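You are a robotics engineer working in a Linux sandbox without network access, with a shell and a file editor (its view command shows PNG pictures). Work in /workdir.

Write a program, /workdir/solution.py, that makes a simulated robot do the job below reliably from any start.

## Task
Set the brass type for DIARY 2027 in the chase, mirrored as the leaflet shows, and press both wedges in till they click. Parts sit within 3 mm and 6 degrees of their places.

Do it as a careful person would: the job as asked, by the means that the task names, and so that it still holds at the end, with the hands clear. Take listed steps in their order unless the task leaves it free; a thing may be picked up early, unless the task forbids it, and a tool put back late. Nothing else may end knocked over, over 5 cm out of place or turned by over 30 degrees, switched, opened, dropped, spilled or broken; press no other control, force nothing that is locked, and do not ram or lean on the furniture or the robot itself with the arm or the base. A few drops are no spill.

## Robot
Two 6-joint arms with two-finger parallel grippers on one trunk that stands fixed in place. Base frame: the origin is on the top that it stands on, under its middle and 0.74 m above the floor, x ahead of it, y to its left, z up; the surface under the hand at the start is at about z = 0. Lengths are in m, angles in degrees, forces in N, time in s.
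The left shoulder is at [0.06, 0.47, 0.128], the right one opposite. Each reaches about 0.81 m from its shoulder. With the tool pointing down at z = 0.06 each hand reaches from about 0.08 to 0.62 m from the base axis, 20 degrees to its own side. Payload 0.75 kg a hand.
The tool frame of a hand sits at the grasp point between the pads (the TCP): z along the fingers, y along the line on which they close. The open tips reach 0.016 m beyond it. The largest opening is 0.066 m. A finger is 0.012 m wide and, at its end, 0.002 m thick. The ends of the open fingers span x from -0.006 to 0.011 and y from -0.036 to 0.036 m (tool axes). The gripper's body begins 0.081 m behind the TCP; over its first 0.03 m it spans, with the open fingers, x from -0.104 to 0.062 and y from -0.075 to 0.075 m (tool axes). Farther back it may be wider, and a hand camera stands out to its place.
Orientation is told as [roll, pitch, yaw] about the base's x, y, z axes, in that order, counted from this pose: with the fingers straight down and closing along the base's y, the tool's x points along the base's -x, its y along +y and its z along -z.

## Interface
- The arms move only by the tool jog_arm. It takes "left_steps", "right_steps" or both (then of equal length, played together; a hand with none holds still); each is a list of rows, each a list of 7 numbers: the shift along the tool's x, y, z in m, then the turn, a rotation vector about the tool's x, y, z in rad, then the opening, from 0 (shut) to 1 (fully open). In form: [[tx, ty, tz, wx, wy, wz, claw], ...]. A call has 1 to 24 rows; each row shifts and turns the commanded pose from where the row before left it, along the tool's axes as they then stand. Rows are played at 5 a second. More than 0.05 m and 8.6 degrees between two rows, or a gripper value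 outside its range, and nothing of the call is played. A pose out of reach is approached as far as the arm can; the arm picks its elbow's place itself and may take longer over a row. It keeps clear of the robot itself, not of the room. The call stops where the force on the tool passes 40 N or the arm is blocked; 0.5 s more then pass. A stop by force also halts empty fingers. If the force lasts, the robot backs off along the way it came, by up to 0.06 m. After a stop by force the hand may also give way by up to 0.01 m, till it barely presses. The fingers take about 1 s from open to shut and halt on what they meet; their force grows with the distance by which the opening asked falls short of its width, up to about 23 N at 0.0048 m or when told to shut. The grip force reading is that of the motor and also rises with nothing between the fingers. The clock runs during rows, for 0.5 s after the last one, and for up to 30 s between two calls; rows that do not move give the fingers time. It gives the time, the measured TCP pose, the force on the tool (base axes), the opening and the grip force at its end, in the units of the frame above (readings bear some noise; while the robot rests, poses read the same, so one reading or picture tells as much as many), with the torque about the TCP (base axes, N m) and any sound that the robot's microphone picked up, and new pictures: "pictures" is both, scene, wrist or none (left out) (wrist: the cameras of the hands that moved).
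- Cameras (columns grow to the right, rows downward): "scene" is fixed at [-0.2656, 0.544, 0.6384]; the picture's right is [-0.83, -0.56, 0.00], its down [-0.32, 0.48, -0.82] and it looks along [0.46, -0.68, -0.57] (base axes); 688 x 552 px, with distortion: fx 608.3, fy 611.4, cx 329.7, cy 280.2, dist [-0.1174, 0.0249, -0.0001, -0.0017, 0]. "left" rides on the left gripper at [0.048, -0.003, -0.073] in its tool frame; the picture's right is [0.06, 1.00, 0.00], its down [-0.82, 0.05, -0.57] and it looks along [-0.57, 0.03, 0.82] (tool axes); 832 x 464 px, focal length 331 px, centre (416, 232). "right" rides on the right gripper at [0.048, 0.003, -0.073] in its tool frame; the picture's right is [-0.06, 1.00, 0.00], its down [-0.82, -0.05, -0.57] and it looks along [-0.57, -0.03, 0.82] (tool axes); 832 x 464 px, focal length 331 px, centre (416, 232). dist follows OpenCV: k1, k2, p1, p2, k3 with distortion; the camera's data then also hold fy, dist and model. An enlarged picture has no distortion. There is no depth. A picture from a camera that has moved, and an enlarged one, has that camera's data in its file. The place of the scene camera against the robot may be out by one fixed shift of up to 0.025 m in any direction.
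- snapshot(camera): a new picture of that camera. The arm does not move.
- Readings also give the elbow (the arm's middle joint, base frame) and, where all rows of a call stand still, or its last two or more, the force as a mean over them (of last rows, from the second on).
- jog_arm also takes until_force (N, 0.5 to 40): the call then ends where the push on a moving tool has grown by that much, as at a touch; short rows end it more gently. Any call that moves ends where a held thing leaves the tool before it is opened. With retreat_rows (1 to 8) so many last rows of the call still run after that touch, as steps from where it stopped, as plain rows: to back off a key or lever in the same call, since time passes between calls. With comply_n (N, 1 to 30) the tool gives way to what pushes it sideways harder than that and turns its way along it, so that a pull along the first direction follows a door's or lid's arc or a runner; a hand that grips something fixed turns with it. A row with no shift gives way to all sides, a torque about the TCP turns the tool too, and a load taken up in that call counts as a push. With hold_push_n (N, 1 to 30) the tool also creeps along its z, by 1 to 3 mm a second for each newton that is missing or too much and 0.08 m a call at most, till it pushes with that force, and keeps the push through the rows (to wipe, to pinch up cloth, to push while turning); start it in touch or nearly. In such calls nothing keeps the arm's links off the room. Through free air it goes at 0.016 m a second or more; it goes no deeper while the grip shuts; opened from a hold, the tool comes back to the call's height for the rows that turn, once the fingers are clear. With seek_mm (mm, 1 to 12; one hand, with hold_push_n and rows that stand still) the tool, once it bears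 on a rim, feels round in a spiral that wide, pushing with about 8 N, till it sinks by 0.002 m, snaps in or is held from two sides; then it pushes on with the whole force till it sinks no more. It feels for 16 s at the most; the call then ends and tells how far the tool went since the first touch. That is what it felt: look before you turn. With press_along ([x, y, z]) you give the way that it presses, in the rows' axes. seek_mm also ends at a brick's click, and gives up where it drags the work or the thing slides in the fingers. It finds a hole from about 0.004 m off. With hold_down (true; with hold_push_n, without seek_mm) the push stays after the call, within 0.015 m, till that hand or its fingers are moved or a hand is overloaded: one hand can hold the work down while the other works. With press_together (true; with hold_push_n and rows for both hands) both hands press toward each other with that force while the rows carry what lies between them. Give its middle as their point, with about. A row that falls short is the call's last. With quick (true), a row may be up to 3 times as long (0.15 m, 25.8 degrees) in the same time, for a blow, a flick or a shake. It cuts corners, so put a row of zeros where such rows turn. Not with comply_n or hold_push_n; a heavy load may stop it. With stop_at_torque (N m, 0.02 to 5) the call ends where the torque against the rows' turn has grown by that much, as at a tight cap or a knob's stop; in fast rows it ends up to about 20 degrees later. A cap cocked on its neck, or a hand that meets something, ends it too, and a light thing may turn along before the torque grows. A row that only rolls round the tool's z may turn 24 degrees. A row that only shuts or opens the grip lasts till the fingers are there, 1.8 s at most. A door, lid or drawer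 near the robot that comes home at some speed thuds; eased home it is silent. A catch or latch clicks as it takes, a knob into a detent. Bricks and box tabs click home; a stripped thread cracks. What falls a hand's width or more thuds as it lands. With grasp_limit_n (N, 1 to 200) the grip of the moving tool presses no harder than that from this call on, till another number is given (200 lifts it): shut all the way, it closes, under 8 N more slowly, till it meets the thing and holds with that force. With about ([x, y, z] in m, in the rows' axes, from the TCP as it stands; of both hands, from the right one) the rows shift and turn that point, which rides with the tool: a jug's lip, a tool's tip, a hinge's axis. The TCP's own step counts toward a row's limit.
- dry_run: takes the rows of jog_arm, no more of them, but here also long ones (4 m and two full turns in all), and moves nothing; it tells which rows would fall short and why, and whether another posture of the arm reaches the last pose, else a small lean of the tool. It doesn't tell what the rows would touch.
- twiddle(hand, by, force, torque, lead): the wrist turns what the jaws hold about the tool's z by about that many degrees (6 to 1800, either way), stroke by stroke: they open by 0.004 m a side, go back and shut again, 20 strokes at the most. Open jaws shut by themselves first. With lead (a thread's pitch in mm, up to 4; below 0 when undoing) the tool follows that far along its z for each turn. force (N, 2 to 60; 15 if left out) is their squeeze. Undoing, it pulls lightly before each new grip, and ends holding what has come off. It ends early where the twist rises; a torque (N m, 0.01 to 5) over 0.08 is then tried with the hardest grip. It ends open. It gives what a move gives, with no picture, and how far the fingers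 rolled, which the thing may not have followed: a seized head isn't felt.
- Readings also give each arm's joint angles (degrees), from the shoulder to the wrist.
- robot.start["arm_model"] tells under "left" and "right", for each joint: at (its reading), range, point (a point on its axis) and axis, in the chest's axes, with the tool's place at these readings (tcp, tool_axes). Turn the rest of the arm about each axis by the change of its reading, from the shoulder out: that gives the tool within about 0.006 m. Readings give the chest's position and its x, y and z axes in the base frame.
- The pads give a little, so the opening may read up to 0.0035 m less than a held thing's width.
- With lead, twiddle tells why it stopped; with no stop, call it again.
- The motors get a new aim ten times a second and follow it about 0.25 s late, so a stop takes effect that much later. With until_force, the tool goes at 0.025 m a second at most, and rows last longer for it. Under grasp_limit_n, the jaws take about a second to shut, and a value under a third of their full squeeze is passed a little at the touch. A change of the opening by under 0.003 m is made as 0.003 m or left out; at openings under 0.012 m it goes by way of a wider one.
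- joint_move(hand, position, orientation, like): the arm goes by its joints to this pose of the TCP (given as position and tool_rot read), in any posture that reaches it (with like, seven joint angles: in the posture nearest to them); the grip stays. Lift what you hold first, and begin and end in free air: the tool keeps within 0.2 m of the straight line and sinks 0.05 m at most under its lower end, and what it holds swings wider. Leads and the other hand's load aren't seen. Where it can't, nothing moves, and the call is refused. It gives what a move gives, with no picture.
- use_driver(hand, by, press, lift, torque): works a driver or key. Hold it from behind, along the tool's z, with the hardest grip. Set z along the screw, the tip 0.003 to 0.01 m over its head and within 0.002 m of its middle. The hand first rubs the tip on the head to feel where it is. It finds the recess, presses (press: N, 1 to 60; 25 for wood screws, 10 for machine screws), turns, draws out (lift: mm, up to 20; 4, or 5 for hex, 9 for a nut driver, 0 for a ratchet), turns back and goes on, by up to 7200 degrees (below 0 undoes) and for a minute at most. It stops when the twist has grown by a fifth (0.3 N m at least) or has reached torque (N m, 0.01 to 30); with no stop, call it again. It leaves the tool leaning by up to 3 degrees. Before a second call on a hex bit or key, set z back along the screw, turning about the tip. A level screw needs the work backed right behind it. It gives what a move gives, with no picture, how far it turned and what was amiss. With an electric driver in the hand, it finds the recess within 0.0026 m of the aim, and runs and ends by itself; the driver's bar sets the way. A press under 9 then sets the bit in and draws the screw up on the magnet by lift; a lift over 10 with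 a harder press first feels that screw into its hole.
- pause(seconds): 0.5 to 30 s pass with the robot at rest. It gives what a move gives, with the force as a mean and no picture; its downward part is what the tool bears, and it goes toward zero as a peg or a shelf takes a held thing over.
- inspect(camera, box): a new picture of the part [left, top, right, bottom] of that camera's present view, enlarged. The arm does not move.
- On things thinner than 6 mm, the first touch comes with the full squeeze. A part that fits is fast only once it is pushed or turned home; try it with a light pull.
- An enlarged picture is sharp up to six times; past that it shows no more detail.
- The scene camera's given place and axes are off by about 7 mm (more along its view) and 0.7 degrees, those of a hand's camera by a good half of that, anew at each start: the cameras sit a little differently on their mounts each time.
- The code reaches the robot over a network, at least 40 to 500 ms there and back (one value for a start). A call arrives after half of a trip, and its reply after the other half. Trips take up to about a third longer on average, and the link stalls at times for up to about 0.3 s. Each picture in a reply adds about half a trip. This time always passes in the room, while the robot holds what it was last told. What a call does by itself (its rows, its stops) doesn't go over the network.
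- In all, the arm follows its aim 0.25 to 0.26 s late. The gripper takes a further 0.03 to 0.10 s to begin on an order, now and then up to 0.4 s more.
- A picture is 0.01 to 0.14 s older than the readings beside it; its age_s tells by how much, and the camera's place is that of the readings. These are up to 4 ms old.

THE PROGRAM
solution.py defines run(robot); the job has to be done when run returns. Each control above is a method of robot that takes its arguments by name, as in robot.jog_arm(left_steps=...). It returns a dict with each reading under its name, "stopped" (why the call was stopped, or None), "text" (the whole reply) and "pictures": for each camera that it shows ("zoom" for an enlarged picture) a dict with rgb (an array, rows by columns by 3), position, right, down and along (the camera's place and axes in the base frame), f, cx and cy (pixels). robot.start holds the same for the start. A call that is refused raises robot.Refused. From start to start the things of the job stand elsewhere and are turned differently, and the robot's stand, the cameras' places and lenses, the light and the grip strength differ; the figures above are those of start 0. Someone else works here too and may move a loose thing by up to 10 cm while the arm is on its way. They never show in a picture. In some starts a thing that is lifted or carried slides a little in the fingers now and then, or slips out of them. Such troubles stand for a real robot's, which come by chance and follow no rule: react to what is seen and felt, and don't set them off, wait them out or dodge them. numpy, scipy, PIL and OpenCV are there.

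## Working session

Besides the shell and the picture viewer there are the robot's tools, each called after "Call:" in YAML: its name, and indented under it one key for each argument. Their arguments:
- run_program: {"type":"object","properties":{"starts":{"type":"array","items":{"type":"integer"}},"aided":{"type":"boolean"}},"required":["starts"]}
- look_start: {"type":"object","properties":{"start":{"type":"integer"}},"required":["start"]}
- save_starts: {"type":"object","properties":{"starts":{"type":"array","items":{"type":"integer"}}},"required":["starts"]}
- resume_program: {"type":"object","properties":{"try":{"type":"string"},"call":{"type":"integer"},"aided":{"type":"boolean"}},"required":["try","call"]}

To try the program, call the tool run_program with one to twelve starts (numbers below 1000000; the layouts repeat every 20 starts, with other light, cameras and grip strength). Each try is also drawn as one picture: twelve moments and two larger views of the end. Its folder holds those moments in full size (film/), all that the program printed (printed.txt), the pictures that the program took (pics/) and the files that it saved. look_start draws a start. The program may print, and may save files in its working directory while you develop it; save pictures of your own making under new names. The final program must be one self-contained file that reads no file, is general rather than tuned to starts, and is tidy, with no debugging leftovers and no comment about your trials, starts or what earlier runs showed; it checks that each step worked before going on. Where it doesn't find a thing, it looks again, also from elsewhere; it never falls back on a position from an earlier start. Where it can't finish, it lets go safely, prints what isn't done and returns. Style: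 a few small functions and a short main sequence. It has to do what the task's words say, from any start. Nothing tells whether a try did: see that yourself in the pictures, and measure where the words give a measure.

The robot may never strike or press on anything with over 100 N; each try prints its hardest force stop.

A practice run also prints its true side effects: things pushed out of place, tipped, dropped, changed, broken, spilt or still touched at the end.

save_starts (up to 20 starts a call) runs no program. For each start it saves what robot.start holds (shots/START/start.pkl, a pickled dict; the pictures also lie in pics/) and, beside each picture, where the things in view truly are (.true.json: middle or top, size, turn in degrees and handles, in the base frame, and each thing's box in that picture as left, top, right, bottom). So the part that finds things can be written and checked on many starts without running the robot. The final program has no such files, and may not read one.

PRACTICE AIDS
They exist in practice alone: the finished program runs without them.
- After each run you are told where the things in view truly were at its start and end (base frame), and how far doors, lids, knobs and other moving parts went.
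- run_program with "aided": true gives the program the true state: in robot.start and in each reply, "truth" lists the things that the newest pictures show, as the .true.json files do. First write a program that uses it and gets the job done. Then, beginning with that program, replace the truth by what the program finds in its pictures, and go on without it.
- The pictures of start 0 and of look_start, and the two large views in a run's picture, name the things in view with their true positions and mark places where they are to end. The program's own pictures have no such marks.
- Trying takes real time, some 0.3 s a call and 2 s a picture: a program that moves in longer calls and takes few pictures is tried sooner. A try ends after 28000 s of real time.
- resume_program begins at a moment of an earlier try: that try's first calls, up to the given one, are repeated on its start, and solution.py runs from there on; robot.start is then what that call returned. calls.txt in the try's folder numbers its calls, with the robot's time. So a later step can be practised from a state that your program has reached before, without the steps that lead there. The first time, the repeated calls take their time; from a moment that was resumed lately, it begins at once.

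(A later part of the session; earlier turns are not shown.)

```bash
cd /workdir && cat parts/45_room.py parts/50_arm.py parts/60_chase.py parts/62_plan_view.py
```

```text
# ---------------------------------------------------------------- keeping clear of things

def block(frame, half, radius=0.0):
    """An obstacle: a box about a pose, rounded off by a radius."""
    return SimpleNamespace(pose=frame, half=np.array(half, float), radius=radius)


def fixtures():
    """The table, the post in the middle of the robot and the two arm bases."""
    blocks = [block(shift(0.3, 0, -0.5), [1, 1, 0.5]), block(shift(0, 0, 0.03), [0, 0, 0.045], 0.047),
              block(shift(0, 0, 0.1) @ turn(Y, -18 * DEG) @ shift(z=0.3), [0, 0, 0.3], 0.03)]
    for y in (0.47, -0.47):
        blocks += [block(shift(0.06, y, 0.06), [0, 0, 0.06], 0.065), block(shift(0.06, y), [0, 0, 0], 0.09)]
    return blocks


def base_margins():
    """The space round the arm bases into which the robot may refuse to move a hand."""
    return [block(shift(0.072, y), [0.079, 0.089, 0.084], 0.016) for y in (0.47, -0.47)]


def finger_section(height):
    """How far a finger extends along x and y, at a height above its end (mm)."""
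    return (-5.1 - 0.36 * height, 5.1 + 0.19 * height), (0.1 * height, min(1.5 + 0.5 * height, 42))


def balls_in(low, high, radius):
    axes = [np.linspace(a + radius, b - radius, int((b - a) / radius / 1.8) + 1) for a, b in zip(low, high)]
    return [[*centre, radius + 4] for centre in itertools.product(*axes)]


@functools.lru_cache
def hand_balls(opening):
    """Balls (x, y, z, radius) that fill the hand, in the grip's frame."""
    balls = (balls_in([-33, -75, -130], [27, 75, -95], 14) + balls_in([-107, -38, -155], [-25, 38, -97], 14)
             + balls_in([22, -24, -130], [59, 24, -86], 12) + [[0, 0, z, 42] for z in (-150, -185, -216)])
    for height in (0, 3, 6, 10, 15, 20, 26, 33, 41, 50, 60, 72, 85):
        (x0, x1), (y0, y1) = finger_section(height)
        radius = 0.12 * height
        for x, y, side in itertools.product(np.linspace(x0 + radius, x1 - radius, 3), (y0 + radius, y1 - radius), (1, -1)):
            balls.append([x, side * (opening / MM / 2 + y), -height, radius])
    return np.array(balls) * MM


def distances(points, radii, blocks, far=30 * MM):
    """How far each ball is from the nearest block, up to `far`."""
    nearest = np.full(points.shape[:-1], far)
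    radii = np.broadcast_to(radii, nearest.shape)
    low, high = points.reshape(-1, 3).min(0), points.reshape(-1, 3).max(0)
    for item in blocks:
        extent = np.abs(item.pose[:3, :3]) @ item.half + item.radius + far
        centre = item.pose[:3, 3]
        if np.all(centre + extent + radii.max() > low) and np.all(centre - extent - radii.max() < high):
            near = points[..., 2] - radii < centre[2] + extent[2]
            outside = np.abs((points[near] - centre) @ item.pose[:3, :3]) - item.half
            distance = norm(np.maximum(outside, 0), axis=1) + np.minimum(outside.max(1), 0)
            nearest[near] = np.minimum(nearest[near], distance - item.radius - radii[near])
    return nearest


def hand_clearance(grips, opening, blocks, load=np.zeros((0, 4))):
    balls = np.r_[hand_balls(opening), load]
    points = balls[:, :3] @ np.swapaxes(grips[:, :3, :3], 1, 2) + grips[:, None, :3, 3]
    return distances(points, balls[:, 3], blocks).min(1)


def forearm_clearance(arm, joints, blocks):
    tools, elbows = forward(joints + arm.offsets, arm.shoulder)
    wrists = tools[:, :3, 3] - WRIST * tools[:, :3, 2]
    return distances(np.linspace(elbows, wrists, 6), 0.04, blocks).min(0)


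def clearance(arm, joints, blocks):
    load = np.zeros((0, 4))
    if arm.held:
        half = SHAPES[arm.held.name].half
        load = np.c_[apply(arm.in_hand, corners(-half, half)), np.full(8, 2 * MM)]
    return np.minimum(hand_clearance(arm.grip(joints), arm.opening, blocks, load), forearm_clearance(arm, joints, blocks))


def route(arm, goal, blocks):
    """Gives joint angles to sweep through, ending at the goal, that keep the arm clear."""
    start = arm.joints
    margins = np.minimum(clearance(arm, np.array([start, goal]), blocks) - 2 * MM, 15 * MM)

    def passable(way):
        path = np.concatenate([np.linspace(a, b, int(np.abs(b - a).max() / (2.5 * DEG)) + 3)
                               for a, b in zip([start] + way, way)])
        spots = arm.grip(path)[:, :3, 3]
        needed = np.min([margin + 0.1 * norm(spots - end, axis=1) for margin, end in zip(margins, spots[[0, -1]])], 0)
        return (leeway(path).min() > min(0, *leeway(path[[0, -1]])) - 2 * DEG
                and np.all(clearance(arm, path, blocks) >= np.minimum(needed, 15 * MM)))

    def ways():
        yield [goal]
        for rise in (0.03, 0.06, 0.1, 0.15):
            lifted = [arm.solve(shift(z=rise) @ arm.grip(joints)) for joints in (start, goal)]
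            yield [(start + goal + lifted[0] + lifted[1]) / 4 - [0, rise, 0, 0, 0, 0], goal]
            yield lifted + [goal]
        rng = np.random.default_rng(0)
        for scale in np.linspace(0.1, 0.5, 200):
            yield [start + (goal - start) * part + rng.normal(0, scale, 6) for part in (0.2, 0.8)] + [goal]

    for way in ways():
        if passable(way):
            return way
    raise Trouble(f"no clear way for the {arm.name} arm")


# ---------------------------------------------------------------- the arms

class Trouble(Exception):
    """A step did not go as planned."""


def tool_steps(joints, shoulder):
    """The shifts and turns, in the tool's axes, that lead through a list of joint angles."""
    tools = forward(joints, shoulder)[0]
    return np.array([np.r_[step[:3, 3], vector_of(step)] for step in inverse(tools[:-1]) @ tools[1:]])


def lag_causes(joints, sense):
    """For each joint: a constant, the torque of the arm's weight, the sense of its last move, and their product."""
    tools, elbows = forward(joints + 1e-4 * np.eye(7, 6), 0)
    moment = elbows[:, 2] + tools[:, 2] @ [-0.018, 0, -0.228, 1.5]
    torque = 9.8 * (moment[:6] - moment[6]) / 1e-4
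    return np.c_[np.ones(6), torque, sense, sense * np.abs(torque)]


class Lag:
    """Learns, with a Kalman filter, how far weight and friction leave each joint off its command."""

    def __init__(self):
        self.terms = np.radians([[0, 0, -0.12, 0], [0.1, -0.15, -0.5, -0.07], [0, -0.12, -0.25, -0.05],
                                 [0, -0.4, -0.1, -0.05], [0, -0.3, -0.2, 0], [0, 0, -0.1, 0]])
        self.doubt = np.tile(np.diag(np.radians([0.3, 0.03, 0.15, 0.02]) ** 2), (6, 1, 1))
        self.joints, self.sense, self.leftover = np.zeros((3, 6))

    def expected(self, joints, sense):
        nearness = (sense == self.sense) * np.exp(-np.abs(joints - self.joints) / DEG)
        return (lag_causes(joints, sense) * self.terms).sum(1) + nearness * self.leftover

    def learn(self, joints, sense, lag):
        causes = lag_causes(joints, sense) * np.abs(sense)[:, None]
        self.doubt[:, 0, 0] += (0.06 * DEG) ** 2 + (0.005 * (joints - self.joints)) ** 2
        spread = np.einsum("jab,jb->ja", self.doubt, causes)
        gain = spread / ((causes * spread).sum(1) + (0.22 * DEG) ** 2)[:, None]
        self.terms += gain * np.clip(lag - (causes * self.terms).sum(1), -DEG, DEG)[:, None]
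        self.doubt -= gain[:, :, None] * spread[:, None]
        self.joints, self.sense, self.leftover = joints, sense, lag - (causes * self.terms).sum(1)


class Arm:
    """One arm. Its poses are those of the grip: the middle between the ends of the two fingers."""

    def __init__(self, robot, name):
        self.robot, self.name, self.side = robot, name, 1 if name == "left" else -1
        self.shoulder = np.array([0.06, 0.47 * self.side, 0.128])
        self.offsets, self.tip = np.zeros(6), TIP
        self.lag, self.barred = Lag(), []
        self.opening, self.held, self.synced, self.clicks = FULL_OPENING, None, False, 0
        self.read(robot.start)
        self.command = self.joints.copy()
        picture = robot.start["pictures"][name]
        axes = np.c_[picture["right"], picture["down"], picture["along"]]
        self.mount = inverse(self.grip()) @ pose(Rotation.from_matrix(axes).as_matrix(), picture["position"])
        self.focal, self.frame = picture["f"], np.array(picture["rgb"].shape[1::-1])

    def read(self, reply):
        self.reply = reply
        axes = Rotation.from_euler("xyz", reply[self.name + "_tool_rot"], degrees=True).as_matrix() @ DOWN
        self.joints = backward(pose(axes, reply[self.name + "_position"]), self.shoulder)
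        self.width = reply[self.name + "_grip_width"]
        self.force = np.array(reply.get(self.name + "_mean force", reply[self.name + "_force"]))
        self.clicks += any(sound in str(reply.get("heard")) for sound in ("snap", "click"))

    def grip(self, joints=None):
        return forward((self.joints if joints is None else joints) + self.offsets, self.shoulder)[0] @ self.tip

    def solve(self, grip):
        return backward(grip @ inverse(self.tip), self.shoulder) - self.offsets

    def spare(self, joints):
        """The angle that is left to the joint limits, and to postures that the arm has failed to reach."""
        return np.min([leeway(joints)] + [np.abs(joints - other).max(-1) - 8 * DEG for other in self.barred], 0)

    def allowed(self, grips, opening):
        """Asks the robot whether it would take the grip through these poses, coming from above."""
        way_in = np.linspace(self.command, self.solve(shift(z=50 * MM) @ grips[0]), 8)
        rows = np.insert(tool_steps(np.r_[way_in, self.solve(grips)], self.shoulder), 6, opening / FULL_OPENING, axis=1)
        with contextlib.suppress(self.robot.Refused):
            return "fall short" not in self.robot.dry_run(**{self.name + "_steps": rows.tolist()})["text"]

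    def sync(self):
        """Makes the commanded pose known again by a joint move to a pose just above the present one."""
        joints = np.clip(self.joints - [0, 2 * DEG, 0, 0, 0, 0], JOINT_LOW, JOINT_HIGH)
        tool = forward(joints, self.shoulder)[0]
        like = np.insert(np.degrees(joints) * [-self.side, 1, 1, -self.side, 1, -self.side], 2, 0)
        angles = Rotation.from_matrix(tool[:3, :3] @ DOWN).as_euler("xyz", degrees=True)
        with contextlib.suppress(self.robot.Refused):
            self.read(self.robot.joint_move(hand=self.name, position=tool[:3, 3].tolist(), orientation=angles.tolist(),
                                            like=like.tolist()))
            self.command, self.synced = joints, not self.reply["stopped"]

    def play(self, commands):
        """Sends commanded joint angles as rows of tool steps."""
        rows = []
        for aim in commands:
            count = int((np.abs(aim - self.command) / np.radians([3, 3, 3.5, 6, 6, 8])).max()) + 1
            while True:
                steps = tool_steps(np.linspace(self.command, aim, count + 1), self.shoulder)
                if norm(steps[:, :3], axis=1).max() < 0.048 and norm(steps[:, 3:], axis=1).max() < 8.4 * DEG:
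                    break
                count += 1
            rows += steps.tolist()
            self.command = aim
        rows = [row + [self.opening / FULL_OPENING] for row in rows + [[0.0] * 6] * 2]
        for part in np.array_split(rows, (len(rows) + 23) // 24):
            self.read(self.robot.jog_arm(**{self.name + "_steps": part.tolist()}))
            short = "out of reach" in self.reply["text"]
            if short:
                self.barred.append(self.command)
            if short or self.reply["stopped"]:
                self.command, self.synced = self.joints, False
                raise Trouble(f"the {self.name} arm did not get there: {self.reply['stopped'] or 'out of reach'}")

    def follow(self, path, free=True):
        """Moves through joint angles, leading each joint by the lag that it shows in free air."""
        commands, command, last, sense = [], self.command, self.joints, np.zeros(6)
        for joints in path:
            moves = np.abs(joints - last) > 0.025 * DEG
            sense = np.where(moves, np.sign(joints - last), sense)
            command = np.where(moves, joints - self.lag.expected(joints, sense), command)
            last = np.where(moves, joints, last)
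            commands.append(command)
        self.play(commands)
        if free:
            self.lag.learn(self.joints, sense, self.joints - self.command)

    def sweep(self, goal, pace=1.0):
        """Goes straight through joint space, starting and ending gently."""
        gap = goal - self.joints
        rows = max((np.abs(gap) / np.radians([2, 2, 2.3, 4, 4, 5])).max() / pace, 1)
        self.follow(self.joints + eased(int(np.ceil(rows)))[:, None] * gap)

    def slide(self, goal, stride=8 * MM, free=True):
        """Moves the grip along a straight line."""
        start = self.grip()
        step = step_between(start, goal)
        count = int(np.ceil(max(norm(step[:3]) / stride, norm(step[3:]) / (3 * DEG), 1)))
        self.follow(self.solve(np.array([nudge(start, step * part) for part in eased(count)])), free=free)

    def settle(self, goal, tolerance=1.2 * MM):
        """Slides to a pose and corrects what the joints' friction leaves over."""
        for _ in range(5):
            self.slide(goal)
            if norm(step_between(self.grip(), goal) * [1, 1, 0.7, 0.02, 0.02, 0.03]) < tolerance:
                break

    def push(self, grip, force):
        """Loads the soft joints so that the grip, resting on something in this pose, pushes with a force."""
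        joints = self.solve(grip)
        torques = (self.grip(joints + 1e-4 * np.eye(6))[:, :3, 3] - grip[:3, 3]) @ force / 1e-4
        self.play([joints - self.lag.expected(joints, np.sign(torques)) + torques / JOINT_STIFFNESS])

    def open(self, opening):
        if opening != self.opening:
            self.opening = opening
            self.play([])

    def look(self, zoom=1, middle=(416, 116)):
        if zoom == 1:
            picture = self.robot.snapshot(camera=self.name)["pictures"][self.name]
        else:
            size = np.rint(self.frame / zoom)
            low = np.rint(np.clip(np.array(middle) - size / 2, 0, self.frame - size))
            picture = self.robot.inspect(camera=self.name, box=np.r_[low, low + size].astype(int).tolist())
            picture = picture["pictures"]["zoom"]
        view = View(picture, self.grip() @ self.mount)
        view.arm, view.joints, view.width = self, self.joints, self.width
        self.orient(view)
        return view

    def orient(self, view):
        """Gives a view its camera's pose and blanks the fingers, by the present calibration."""
        view.camera = self.grip(view.joints) @ self.mount
        view.free[:] = 1
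        finger = np.array([[x, y, -height] for height in (0, 70) for x, y in itertools.product(*finger_section(height))])
        finger = (finger[:, None] + corners([-0.5, -0.3, 0], [0.5, 0.5, 0.5])).reshape(-1, 3) * MM
        for side in (1, -1):
            view.fill(view.free, apply(inverse(self.mount), (finger + Y * view.width / 2) * [1, side, 1]), 0)

    def aimed(self, target, distance, axes, row=90):
        """The grip's poses, one for each set of axes, that have a target in the free part of the picture."""
        sight = unit(np.array([0, row - self.frame[1] / 2, self.focal])) * distance
        return pose(axes, target - axes @ apply(self.mount, sight))


# ---------------------------------------------------------------- finding the chase, calibrating on it

def blobs(mask, smallest):
    """The pixels (column, row) of each patch of a mask."""
    _, labels, stats, _ = cv2.connectedComponentsWithStats(mask.astype(np.uint8))
    return [np.argwhere(labels[y:y + h, x:x + w] == k)[:, ::-1] + [x, y]
            for k, (x, y, w, h, area) in enumerate(stats) if k and area >= smallest]


def oblong(points):
    """The middle, the long and short side and the heading of the rectangle round some points."""
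    middle, sides, angle = cv2.minAreaRect((points[:, :2] / MM).astype(np.float32))
    return np.array(middle) * MM, max(sides) * MM, min(sides) * MM, (angle + 90 * (sides[1] > sides[0])) * DEG


def doubt(view, flat, height, tilt, yaw):
    """Turns the doubts about a pose in the base frame into a prior in the camera's frame."""
    axes = np.kron(np.eye(2), view.camera[:3, :3])
    return axes.T @ np.diag(1 / np.array([flat, flat, height, tilt, tilt, yaw]) ** 2) @ axes


def spot_chase(view):
    """Finds the chase by its red label; gives the best fit in the camera's frame, or None."""
    red = (view.redness - 0.6 * view.yellowness > 0.36) & (view.free > 0)
    gap = int(view.f / view.camera[2, 3] * 5 * MM) | 1
    fits = []
    for pixels in blobs(cv2.morphologyEx(red.astype(np.uint8), cv2.MORPH_CLOSE, np.ones((gap, gap))), 60):
        middle, long, short, along = oblong(view.on_plane(pixels, 20 * MM))
        if 45 * MM < long < 78 * MM and 6 * MM < short < 16 * MM:
            for yaw in (along, along + np.pi):
                guess = inverse(view.camera) @ shift(*middle) @ turn(Z, yaw) @ shift(y=-42 * MM)
                guess[:3, 3] *= np.clip(59.5 * MM / long, 0.9, 1.1)
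                rough = fit_shape(view, SHAPES["chase"], guess, 7 * MM, (15 * MM, 4 * DEG), tries=60)
                fits.append(fit_shape(view, SHAPES["chase"], rough.pose, 2 * MM))
    return max((fit for fit in fits if fit.score > 0.3 and fit.seen > 70), key=lambda fit: fit.score * fit.seen,
               default=None)


def locate_fingers(arm, views):
    """Finds where the camera sits against the fingertips."""
    fits = []
    for view in views:
        view.free[:] = 1
        fits.append(fit_shape(view, finger_shape(FULL_OPENING), inverse(arm.mount), 9 * MM, (6 * MM, 0.3 * DEG), tries=200))
    fits = sorted(fits, key=lambda fit: -fit.score)[:len(fits) // 2 + 1]
    steps = [step_between(fits[0].pose, fit.pose) for fit in fits]
    arm.mount = inverse(nudge(fits[0].pose, np.median(steps, axis=0)))
    for view in views:
        arm.orient(view)


def solve_offsets(arms, sightings, chase):
    """Finds the joint offsets that make all sightings of the chase agree; gives its pose and their misfits."""
    sizes = np.r_[np.radians([2.5, 1.5, 1.5, 5, 3, 5]), [0.7 * MM] * 3, [0.3 * DEG] * 3]
    floor = np.diag(np.r_[0.25 * MM, 0.25 * MM, 0.5 * MM, 0.6 * DEG, 0.6 * DEG, 0.15 * DEG] ** 2)
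    weights = [np.linalg.cholesky(np.linalg.inv(4 * np.linalg.inv(fit.information) + floor)).T for _, fit in sightings]

    def adopt(values):
        for arm, errors in zip(arms, values[3:].reshape(len(arms), -1) * sizes):
            arm.offsets, arm.tip = errors[:6], nudge(TIP, errors[6:])
        return nudge(chase, np.r_[values[:2] * 0.05, 0, 0, 0, values[2] * 0.2])

    def misfits(values):
        where = adopt(values)
        return np.array([weight @ step_between(fit.pose, inverse(view.arm.grip(view.joints) @ view.arm.mount) @ where)
                         for (view, fit), weight in zip(sightings, weights)])

    values, trust = np.zeros(3 + len(sizes) * len(arms)), np.ones((len(sightings), 1))
    for _ in range(5):
        values = least_squares(lambda v: np.r_[(misfits(v) * trust).ravel(), v], values, max_nfev=4).x
        errors = norm(misfits(values), axis=1)
        trust = 1 / np.sqrt(1 + (errors[:, None] / max(3, 0.7 * np.median(errors))) ** 2)
    return adopt(values), errors


# ---------------------------------------------------------------- trays and leaflet

CELL = 2 * MM
CHART = np.dstack(np.meshgrid(np.arange(-0.1, 0.72, CELL), np.arange(-0.66, 0.66, CELL), indexing="ij"))


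def from_above(view, image, grid, height):
    """Lays an image of a view on a grid at some height; also tells where the view covers the grid."""
    points = apply(inverse(view.camera), np.dstack([grid, np.full(grid.shape[:2], height)]))
    pixels = np.clip(view.pixel(points), -9, 9999)
    seen = sample(cv2.erode(view.free, np.ones((5, 5)), borderValue=0), pixels, cv2.INTER_NEAREST) > 0
    return sample(image, pixels), seen & (points[..., 2] > 0)


def chart(views, measure, height):
    """The mean over all views of a measure, laid on the table."""
    total, count = np.zeros((2,) + CHART.shape[:2])
    for view in views:
        values, seen = from_above(view, measure(view).astype(np.float32), CHART, height)
        total += values * seen
        count += seen
    return total / np.maximum(count, 1)


def spot_trays(views):
    wood = chart(views, lambda view: (view.redness > 0.2) & (view.yellowness < view.redness + 0.25), 10 * MM) > 0.5
    wood = cv2.morphologyEx(wood.astype(np.uint8), cv2.MORPH_CLOSE, np.ones((5, 5)))
    solid = cv2.morphologyEx(wood, cv2.MORPH_OPEN, np.ones((15, 15)))
    patches = [oblong(CHART[cells[:, 1], cells[:, 0]]) for cells in blobs(solid, 4000)]
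    return [shift(*middle) @ turn(Z, yaw) for middle, long, short, yaw in patches
            if abs(long - 0.25) < 0.04 and abs(short - 0.15) < 0.03]


def spot_leaflet(views):
    """Finds the leaflet's lower edge: the nearest long line where grey shade gives way to paper."""
    grey = chart(views, lambda view: view.grey, 0)
    rise = np.gradient(chart(views, lambda view: view.log[..., 1], 0), axis=0)
    edge = np.clip(cv2.dilate(rise, np.ones((3, 1))) / 0.06, 0, 1) * cv2.erode(grey, np.ones((7, 1)))
    lines = []
    for slope in np.arange(-0.26, 0.26, 0.005):
        shear = np.array([[1, 0, 0], [slope, 1, -slope * CHART.shape[1] / 2]])
        support = cv2.blur(cv2.warpAffine(edge, shear, CHART.shape[1::-1]), (int(0.42 / CELL), 1))
        for row in np.flatnonzero((support.max(1) > 0.5) & (CHART[:, 0, 0] > 0.36)):
            x, y = CHART[row, support[row].argmax()]
            lines.append((support[row].max(), x - slope * y, y, slope))
    if not lines:
        return None
    best = max(lines)[0]
    nearest = min(x for support, x, _, _ in lines if support > 0.8 * best)
    _, x, y, slope = max(line for line in lines if line[1] < nearest + 8 * MM)
    return shift(x, y) @ turn(Z, np.arctan(slope))
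```

```bash
cd /workdir && cat parts/64_pieces.py parts/70_bench.py parts/72_examine.py
```

```text
# ---------------------------------------------------------------- spotting the loose pieces

PATCH = np.dstack(np.meshgrid(*[np.linspace(-16, 16, 41) * MM] * 2))


def standardised(image):
    return unit((image - image.mean()).ravel())


@functools.lru_cache
def face_templates():
    """Each face at each heading, about its centre of area: names, poses of the type, and images."""
    entries = []
    for name, yaw in itertools.product(FACES, np.radians(range(0, 360, 10))):
        image = np.zeros((205, 205), np.float32)
        rings = [points * MM @ spin(2, yaw)[:2, :2].T for points in SHAPES[name].rings]
        cv2.fillPoly(image, [np.int32(np.rint(points / (0.16 * MM) + 102)) for points in rings], 1)
        image = cv2.GaussianBlur(cv2.resize(image, (41, 41), interpolation=cv2.INTER_AREA), (0, 0), 0.9)
        centre = np.average(PATCH, (0, 1), np.dstack([image] * 2))
        image = sample(image, (PATCH + centre) / (0.8 * MM) + 20)
        entries.append((name, shift(*-centre) @ turn(Z, yaw), standardised(image)))
    return [np.array(column) for column in zip(*entries)]


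def read_face(view, pixels, height):
    """Names the face that shines in a patch of brass: gives the likeness, the name and the type's pose."""
    shine = np.zeros(view.free.shape, np.float32)
    green = view.smooth[pixels[:, 1], pixels[:, 0], 1]
    shine[pixels[:, 1], pixels[:, 0]] = weights = np.maximum(green - 0.42 * green.max(), 0)
    centre = np.average(view.on_plane(pixels, height), 0, weights)
    names, places, images = face_templates()
    likeness = images @ standardised(cv2.GaussianBlur(from_above(view, shine, PATCH + centre[:2], height)[0], (0, 0), 0.6))
    best = likeness.argmax()
    return likeness[best], str(names[best]), shift(*centre - 11.5 * MM * Z) @ places[best]


def patches(bench, view, mask, height):
    """The whole patches of a mask that have the size of a piece, with their middles on the bench."""
    gap = int(view.f / view.camera[2, 3] * 4 * MM) | 1
    inner = cv2.erode(view.free, np.ones((5, 5)), borderValue=0)
    for pixels in blobs(cv2.morphologyEx(mask.astype(np.uint8), cv2.MORPH_CLOSE, np.ones((gap, gap))), 4 * gap ** 2):
        floor = bench.floor(view.on_plane(pixels.mean(0), height))
        middle, long, short, _ = oblong(view.on_plane(pixels, floor + height))
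        spot = np.r_[middle, floor + height]
        if (inner[pixels[:, 1], pixels[:, 0]].all() and 14 * MM < long < 65 * MM and short > 7 * MM
                and unit(view.camera[:3, 3] - spot)[2] > 0.6 and bench.open_ground(spot)):
            yield pixels, spot


def piece_at(name, place, merit):
    return SimpleNamespace(name=name, pose=place, merit=merit, known=False, short=0.0)


def alike(name, a, b, angle=15 * DEG):
    return any(gap_between(a @ twin, b)[1] < angle for twin in SHAPES[name].twins)


@functools.lru_cache
def postures(name):
    """The ways in which a piece can rest on the origin, in steps of 30 degrees."""
    sides = [np.eye(4)] + [turn(axis, angle * DEG) for axis, angle in ((Y, 90), (Y, -90), (X, 90), (X, -90), (X, 180))]
    found = []
    for side, yaw in itertools.product(sides, range(0, 360, 30)):
        place = shift(z=np.abs(side[2, :3]) @ SHAPES[name].half) @ turn(Z, yaw * DEG) @ side
        if not any(alike(name, place, other) for other in found):
            found.append(place)
    return np.array(found)


def best_match(view, name, guesses):
    fits = [fit_shape(view, SHAPES[name], inverse(view.camera) @ guess, 6 * MM,
                      doubt(view, 8 * MM, 4 * MM, 5 * DEG, 10 * DEG)) for guess in guesses]
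    best = max(fits, key=lambda fit: fit.score)
    return piece_at(name, view.camera @ best.pose, best.score)


def spot_coloured(bench, view):
    """Wedges, types with a face that can be read, and other brass."""
    for pixels, spot in patches(bench, view, view.red, 8 * MM):
        wedge = best_match(view, "wedge", shift(*spot - 8 * MM * Z) @ postures("wedge"))
        if wedge.merit > 0.33:
            yield wedge
    for pixels, spot in patches(bench, view, view.brass, 12 * MM):
        likeness, name, place = read_face(view, pixels, spot[2] + 11 * MM)
        yield piece_at(name, place, likeness) if likeness > 0.8 else piece_at("brass", shift(*spot), likeness / 2)


def quad_likeness(view):
    """High where grey is surrounded by edges of two directions."""
    slope = np.dstack(np.gradient(cv2.GaussianBlur(view.log[..., 1], (0, 0), 0.8)))
    size = norm(slope, axis=2, keepdims=True)
    a, b = np.moveaxis(unit(slope) * size ** 2 / (size ** 2 + 0.012 ** 2), 2, 0)
    width = view.f / view.camera[2, 3] * 11 * MM
    aa, bb, ab = [cv2.GaussianBlur(product, (0, 0), width) for product in (a * a, b * b, a * b)]
    plain = view.grey & (view.smooth[..., 1] > 55) & (size[..., 0] < 0.015)
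    return (aa + bb - np.hypot(aa - bb, 2 * ab)) * cv2.GaussianBlur(np.float32(plain), (0, 0), width / 2)


def grey_on_top(view, place):
    spots = place[:3, 3] + [(x, y, 10 * MM) for x, y in PATCH[12:29:2, 12:29:2].reshape(-1, 2)]
    pixels = view.pixel(apply(inverse(view.camera), spots))[None]
    free = sample(view.free, pixels, cv2.INTER_NEAREST) > 0
    return sample(np.float32(view.grey), pixels)[free].sum() >= 0.8 * free.sum()


def spot_quads(bench, views, others):
    """Places where the outline of the quad fits, the likeliest first."""
    likeness = chart(views, quad_likeness, 14 * MM)
    peaks = np.argwhere((likeness > 0.01) & (likeness == cv2.dilate(likeness, np.ones((11, 11)))))
    spots = [np.r_[CHART[tuple(peak)], 0] for peak in sorted(peaks, key=lambda peak: -likeness[tuple(peak)])]
    spots = [spot + Z * (bench.floor(spot) + 10 * MM) for spot in spots
             if bench.open_ground(spot) and all(norm(spot[:2] - piece.pose[:2, 3]) > 25 * MM for piece in others)]
    quads = []
    for spot in spots[:12]:
        view = min(views, key=lambda view: norm(view.camera[:3, 3] - spot) - view.shows(spot, 20 * MM))
        quad = best_match(view, "quad", [shift(*spot) @ turn(Z, yaw * DEG) for yaw in range(0, 90, 18)])
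        if quad.merit > 0.25 and grey_on_top(view, quad.pose) and bench.open_ground(quad.pose[:3, 3]):
            quads.append(quad)
    return distinct(quads)


def together(a, b):
    return norm(a.pose[:2, 3] - b.pose[:2, 3]) < 17 * MM


def distinct(pieces):
    """Keeps the best of the sightings at each place."""
    kept = []
    for piece in sorted(pieces, key=lambda piece: -piece.merit):
        if not any(together(piece, other) for other in kept):
            kept.append(piece)
    return kept


# ---------------------------------------------------------------- looking round the bench

class Bench:
    """The two arms and what is known of the things before them."""

    def __init__(self, robot):
        self.robot, self.arms = robot, [Arm(robot, "left"), Arm(robot, "right")]
        self.chase, self.busy = None, None
        self.loose, self.placed, self.trays, self.squeezes = [], [], [], []
        self.dropped = set()
        self.unseen = [block(np.eye(4), [1, 1, 0.035])]
        self.leaflet = leaflet_blocks(shift(0.44), 0.45)

    def clicks(self):
        return sum(arm.clicks for arm in self.arms)

    def blocks(self, without=None):
        return self.solids(without) + base_margins()

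    def solids(self, without=None):
        blocks = fixtures() + self.unseen + self.leaflet + [item for tray in self.trays for item in tray_blocks(tray)]
        if self.chase is not None:
            blocks += chase_blocks(self.chase)
        return blocks + self.pieces(without)

    def pieces(self, without=None):
        """Boxes round the pieces; the poses of those that are set count from the chase."""
        return [block(frame @ piece.pose, SHAPES[piece.name].half)
                for frame, group in ((np.eye(4), self.loose), (self.chase, self.placed))
                for piece in group if piece is not without]

    def row(self, line):
        return [piece for piece in self.placed if piece.pose[1, 3] * line > 0]

    def on_chase(self, spot):
        return np.all(np.abs(apply(inverse(self.chase), spot)[:2]) < CHASE_HALF[:2])

    def floor(self, spot):
        """The height of what a piece at this spot would rest on."""
        for piece in self.placed:
            half, offset = SHAPES[piece.name].half, apply(inverse(self.chase @ piece.pose), spot)
            if offset[2] > half[2] and np.all(np.abs(offset[:2]) < half[:2]):
                return spot[2] - offset[2] + half[2]
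        if self.on_chase(spot):
            x, y = np.abs(apply(inverse(self.chase), spot)[:2])
            return self.chase[2, 3] + (SLOT_FLOOR if x < SLOT_END and abs(y - SLOT_SIDE) < 7 * MM else RIM)
        inside = any(np.all(np.abs(apply(inverse(tray), spot)[:2]) < [0.125, 0.075]) for tray in self.trays)
        return 8 * MM * inside

    def room(self, spots, without=None):
        """How far spots on the table or in a tray are from anything that stands up from there."""
        standing = [item for item in self.blocks(without) if item.pose[2, 3] + item.half[2] + item.radius > 10 * MM]
        return distances(np.c_[spots[:, :2], np.full(len(spots), 10 * MM)], 0, standing, 0.1)

    def open_ground(self, spot):
        """Tells whether a loose piece could lie at a spot; on the chase it can only after a drop."""
        taken = [block(self.chase, [*CHASE_HALF[:2], 0.1])]
        if self.dropped:
            taken = [block(self.chase @ shift(y=42 * MM), [28 * MM, 0, 24 * MM])]
            taken += [block(self.chase @ piece.pose, SHAPES[piece.name].half - 3 * MM) for piece in self.placed]
        gap = distances(np.array([[*spot[:2], max(spot[2], 15 * MM)]]), 0, fixtures()[1:] + self.leaflet + taken)[0]
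        return -0.08 < spot[0] < 0.64 and abs(spot[1]) < 0.6 and gap > 5 * MM

    def travel(self, arm, joints):
        """Takes an arm to joint angles through free air, with the other arm out of its way."""
        if self.busy not in (None, arm):
            self.park(self.busy)
        self.busy = arm
        if not arm.synced:
            arm.sync()
        for aim in route(arm, joints, self.blocks()):
            arm.sweep(aim, 1.0 if arm.held else 1.4)

    def park(self, arm):
        self.travel(arm, arm.solve(pose(DOWN, [0.28, 0.46 * arm.side, 0.2])))
        self.busy = None


def chase_blocks(chase):
    bars = [block(chase @ shift((x0 + x1) / 2, (y0 + y1) / 2), [(x1 - x0) / 2, (y1 - y0) / 2, RIM])
            for x0, x1, y0, y1 in CHASE_BARS]
    return bars + [block(chase, CHASE_HALF)]


def leaflet_blocks(foot, half_width=0.215):
    """The leaflet leans back from its lower edge, which runs along the y axis of `foot`."""
    return [block(foot @ turn(Y, 27 * DEG) @ shift(0.045, 0, 0.15), [0.05, half_width, 0.155]),
            block(foot @ shift(0.14, 0, 0.05), [0.06, half_width, 0.05])]


def tray_blocks(tray):
    rims = [block(tray @ shift(x, y, 7 * MM), half) for sign in (1, -1)
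            for x, y, half in ((sign * 0.122, 0, [4 * MM, 0.075, 7 * MM]), (0, sign * 0.072, [0.125, 4 * MM, 7 * MM]))]
    return rims + [block(tray @ shift(z=4 * MM), [0.125, 0.075, 4 * MM])]


def viewpoints(bench, arm, target, distance, yaws=range(0, 360, 15), rolls=range(-30, 31, 10)):
    """Joint angles from which an arm can look at a target, and how slanting each look is."""
    yaw, roll, pitch = np.radians(list(itertools.product(yaws, rolls, range(-30, 50, 7)))).T
    grips = arm.aimed(target, distance, spin(2, yaw) @ spin(0, roll) @ spin(1, pitch) @ DOWN)
    joints = arm.solve(grips)
    slant = np.arccos(unit((grips @ arm.mount)[:, :3, 3] - target)[:, 2])
    keep = (arm.spare(joints) > 2 * DEG) & (slant < 48 * DEG)
    if keep.any():
        keep[keep] = clearance(arm, joints[keep], bench.blocks()) > 12 * MM
    return joints[keep], slant[keep]


def overview(bench, arm, target, distance=0.4):
    """A wide picture of a band of the table, or None where the arm can't get one."""
    joints, slant = viewpoints(bench, arm, np.array(target), distance, yaws=[0])
    if len(joints):
        bench.travel(arm, joints[np.argmin(slant)])
        return arm.look(1.6)


def first_sighting(bench, arm):
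    spots = [(x, y * arm.side, 0.02) for y in (0.06, 0.3) for x in (0.24, 0.15, 0.33, 0.42, 0.06, 0.51)]
    for spot in ([] if bench.chase is None else [bench.chase[:3, 3]]) + spots:
        view = overview(bench, arm, spot, 0.35)
        fit = view and spot_chase(view)
        if fit:
            return view, fit
    raise Trouble(f"the {arm.name} hand's camera does not find the chase")


def level(place):
    return shift(*place[:2, 3]) @ turn(Z, heading(place))


def tour_chase(bench, arm):
    """Looks at the chase from many postures, refining the arm's calibration on the way."""
    sightings = [first_sighting(bench, arm)]
    views = [sightings[0][0]]
    bench.chase = level(views[0].camera @ sightings[0][1].pose)
    for distance in itertools.islice(itertools.cycle((0.27, 0.21, 0.24)), 14):
        joints, slant = viewpoints(bench, arm, apply(bench.chase, [0, 0.015, 0.02]), distance)
        novelty = np.min([norm((joints - view.joints) * [1, 1.5, 1.5, 1.5, 1.5, 0.5], axis=1) for view in views], 0)
        bench.travel(arm, joints[np.argmax(novelty - 1.2 * slant ** 2 - 0.12 * norm(joints - arm.joints, axis=1))])
        views.append(arm.look(1.6))
        if len(views) in (2, 5):
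            locate_fingers(arm, views)
        fit = spot_chase(views[-1])
        if fit:
            sightings.append((views[-1], fit))
            bench.chase, errors = solve_offsets([arm], sightings, bench.chase)
            if (errors < 4).sum() >= 7:
                return [sighting for sighting, error in zip(sightings, errors) if error < 8]
    raise Trouble(f"the {arm.name} arm's views of the chase do not agree")


def calibrate(bench):
    bench.park(bench.arms[1])
    sightings = [sighting for arm in bench.arms for sighting in tour_chase(bench, arm)]
    bench.chase, errors = solve_offsets(bench.arms, sightings, bench.chase)
    note("calibrated", np.round(errors, 1))
    if np.percentile(errors, 70) > 6:
        raise Trouble("the two arms' views of the chase do not agree")


def survey_views(bench, distance=0.4, across=(0.27,), along=(0.03, 0.14, 0.25, 0.36, 0.47, 0.58)):
    arms = sorted(bench.arms, key=lambda arm: arm is not bench.busy)
    views = [overview(bench, arm, (x, y * arm.side, 0.015), distance) for arm in arms for y in across for x in along]
    return [view for view in views if view]


def take_stock(bench, views):
    """Renews the list of loose pieces where the views show the table."""
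    fresh = distinct(piece for view in views for piece in spot_coloured(bench, view))
    unseen = [piece for piece in bench.loose
              if piece.name == "quad" or not any(view.shows(piece.pose[:3, 3], 22 * MM) for view in views)]
    bench.loose = fresh + [piece for piece in unseen if not any(together(piece, other) for other in fresh)]


def survey(bench, for_quad=True, **pattern):
    views = survey_views(bench, **pattern)
    if bench.unseen:
        foot = spot_leaflet(views)
        bench.leaflet = bench.leaflet if foot is None else leaflet_blocks(foot)
        bench.trays, bench.unseen = spot_trays(views), []
    take_stock(bench, views)
    if for_quad:
        bench.loose += spot_quads(bench, views, bench.loose)[:3]


# ---------------------------------------------------------------- examining a piece

QUAD_EVIDENCE = 7


def occluders(view, blocks):
    return [(inverse(view.camera) @ item.pose, -item.half, item.half) for item in blocks]


def surroundings(bench, view, piece):
    """The boxes that may hide parts of a piece: its neighbours and the bars of the chase."""
    near = [item for item in bench.pieces(piece) + chase_blocks(bench.chase)
            if norm(item.pose[:3, 3] - piece.pose[:3, 3]) < 0.08]
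    return occluders(view, [block(item.pose, item.half - 0.7 * MM) for item in near])


def laid_flat(bench, view, name, place):
    """The nearest pose, along the line of sight, in which a piece rests on one of its sides."""
    up = place[:3, np.abs(place[2, :3]).argmax()]
    axes = rotation_of(np.cross(up * np.sign(up[2]), Z)) @ place[:3, :3]
    height = bench.floor(place[:3, 3]) + np.abs(axes[2]) @ SHAPES[name].half
    return pose(axes, view.on_plane(view.pixel(apply(inverse(view.camera), place[:3, 3])), height))


def may_lean(bench, place):
    """Tells whether anything stands near enough to a piece to prop it up."""
    itself = min(bench.loose, key=lambda piece: gap_between(piece.pose, place)[0], default=None)
    return bench.room(place[None, :3, 3], itself)[0] < 19 * MM


def fit_piece(bench, view, name, guess, boxes):
    """Fits a piece as resting flat, or as leaning on something where that is clearly better."""
    shape, to_camera = SHAPES[name], inverse(view.camera)
    free = fit_shape(view, shape, to_camera @ guess, 11 * MM, doubt(view, 10 * MM, 4 * MM, 10 * DEG, 12 * DEG), boxes, 120)
    flat = fit_shape(view, shape, to_camera @ laid_flat(bench, view, name, view.camera @ free.pose), 3 * MM,
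                     doubt(view, 4 * MM, 2 * MM, 0.5 * DEG, 10 * DEG), boxes)
    fit = free if flat.score < 0.88 * free.score and may_lean(bench, view.camera @ free.pose) else flat
    found = piece_at(name, view.camera @ fit.pose, fit.score)
    found.evidence = (fit.score - 0.2) * fit.seen * (1 if fit is flat else 0.85)
    if name in FACES:
        relief = np.concatenate([np.linspace(a, b, 6) for a, b in ring(shape.rings[0])])
        pixels = view.pixel(apply(fit.pose, np.c_[relief, np.full(len(relief), 10.8)] * MM))[None]
        redness, yellowness = sample(view.redness, pixels), sample(view.yellowness, pixels)
        found.evidence += 15 * np.mean((redness < 0.24) & (yellowness - redness > 0.25))
    if name == "quad" and not grey_on_top(view, found.pose):
        found.merit = found.evidence = 0
    return found


def polish(bench, view, piece, boxes, rounds=8):
    """Fits a piece again and again from slightly shaken poses, and keeps the best."""
    rng = np.random.default_rng(0)
    best = fit_piece(bench, view, piece.name, piece.pose, boxes)
    for _ in range(rounds):
        guess = nudge(best.pose, rng.normal(0, [3 * MM, 3 * MM, 3 * MM, 10 * DEG, 10 * DEG, 6 * DEG]))
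        best = max(best, fit_piece(bench, view, piece.name, guess, boxes), key=lambda fit: fit.evidence)
    return best


def home_in(bench, view, quad):
    """Searches round a guess at the quad's place, since from afar a rim or shadow beside it can be taken for it."""
    spots = [quad.pose[:3, 3] + [x, y, 0] for x, y in itertools.product(np.linspace(-32, 32, 6) * MM, repeat=2)]
    best = max((fit_piece(bench, view, "quad", shift(*spot[:2], bench.floor(spot + Z) + 10 * MM) @ turn(Z, yaw * DEG), ())
                for spot in spots for yaw in (0, 22, 45, 68)), key=lambda fit: fit.evidence)
    if best.evidence > QUAD_EVIDENCE:
        quad.pose = best.pose
        bench.loose = [piece for piece in bench.loose if piece is quad or not together(piece, quad)]


def believable(found):
    """Less of a fit will do for a type that lies on its side, whose face hardly shows."""
    return found.merit > (0.17 if found.name in FACES and found.pose[2, 2] < 0.7 else 0.26)


def approach(bench, spot, earlier=()):
    """Brings a camera close to a spot, from another side than the earlier views; gives its arm, or None."""
    options = []
    for arm, distance in itertools.product(bench.arms, (0.19, 0.26)):
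        joints, slant = viewpoints(bench, arm, spot, distance, range(0, 360, 30), (-20, 0, 20))
        sights = unit((arm.grip(joints) @ arm.mount)[:, :3, 3] - spot)
        novelty = np.min([norm(sights - unit(view.camera[:3, 3] - spot), axis=1) for view in earlier] or [0], 0)
        costs = (np.abs(slant - 0.3) - 2 * novelty + 4 * distance + 0.05 * norm(joints - arm.joints, axis=1)
                 + norm(spot - arm.shoulder) + 0.1 * (arm is not bench.busy))
        options += [(cost, arm, angles) for cost, angles in zip(costs, joints)]
    if not options:
        return None
    _, arm, joints = min(options, key=lambda option: option[0])
    bench.travel(arm, joints)
    return arm


def close_up(arm, spot, width=0.13):
    ahead = apply(inverse(arm.grip() @ arm.mount), spot)
    zoom = np.clip(arm.frame[0] * ahead[2] / arm.focal / width, 2, 6)
    return arm.look(zoom, ahead[:2] / ahead[2] * arm.focal + arm.frame / 2)


def leaders(rivals, totals):
    """The few best rivals that differ from one another, and their evidence."""
    order = np.argsort(-totals)
    order = [k for n, k in enumerate(order)
             if not any(alike(rivals[k].name, rivals[k].pose, rivals[j].pose, 30 * DEG) for j in order[:n])]
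    return [rivals[k] for k in order[:5]], totals[order[:5]]


def examine(bench, arm, piece, name):
    """Tells whether a piece is the one named, and if so measures its pose, looking from more sides while in doubt."""
    spot = piece.pose[:3, 3]
    views = [close_up(arm, spot)]
    tilts = [np.eye(4)]
    if may_lean(bench, piece.pose):
        tilts += [shift(z=5 * MM) @ turn(axis, 25 * DEG) for axis in (X, -X, Y, -Y)]
    guesses = [piece.pose] if piece.name in FACES else [shift(*spot[:2], bench.floor(spot)) @ tilt @ posture
                                                        for tilt in tilts for posture in postures(name)]
    boxes = surroundings(bench, views[0], piece)
    rivals = [fit_piece(bench, views[0], name, guess, boxes) for guess in guesses]
    rivals, totals = leaders(rivals, np.array([rival.evidence for rival in rivals]))
    totals[:] = 0
    while True:
        fits = [polish(bench, views[-1], rival, boxes) for rival in rivals]
        rivals = [max(fit, rival, key=lambda one: one.evidence) for fit, rival in zip(fits, rivals)]
        rivals, totals = leaders(rivals, totals + [fit.evidence for fit in fits])
        note("   examine", name, views[-1].number, np.round(totals, 1), np.round([r.merit for r in rivals],2), show(rivals[0].pose))
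        faint = totals[0] < len(views) * (QUAD_EVIDENCE if name == "quad" else 3)
        if len(rivals) == 1 or totals[0] - totals[1] > 4 or faint or len(views) == 4:
            break
        views.append(close_up(approach(bench, spot, views) or arm, spot))
        boxes = surroundings(bench, views[-1], piece)
    best = rivals[0]
    if not (believable(best) and bench.open_ground(best.pose[:3, 3])) or (name == "quad" and (faint or best.merit < 0.42)):
        return False
    piece.name, piece.pose = name, best.pose
    return True
```

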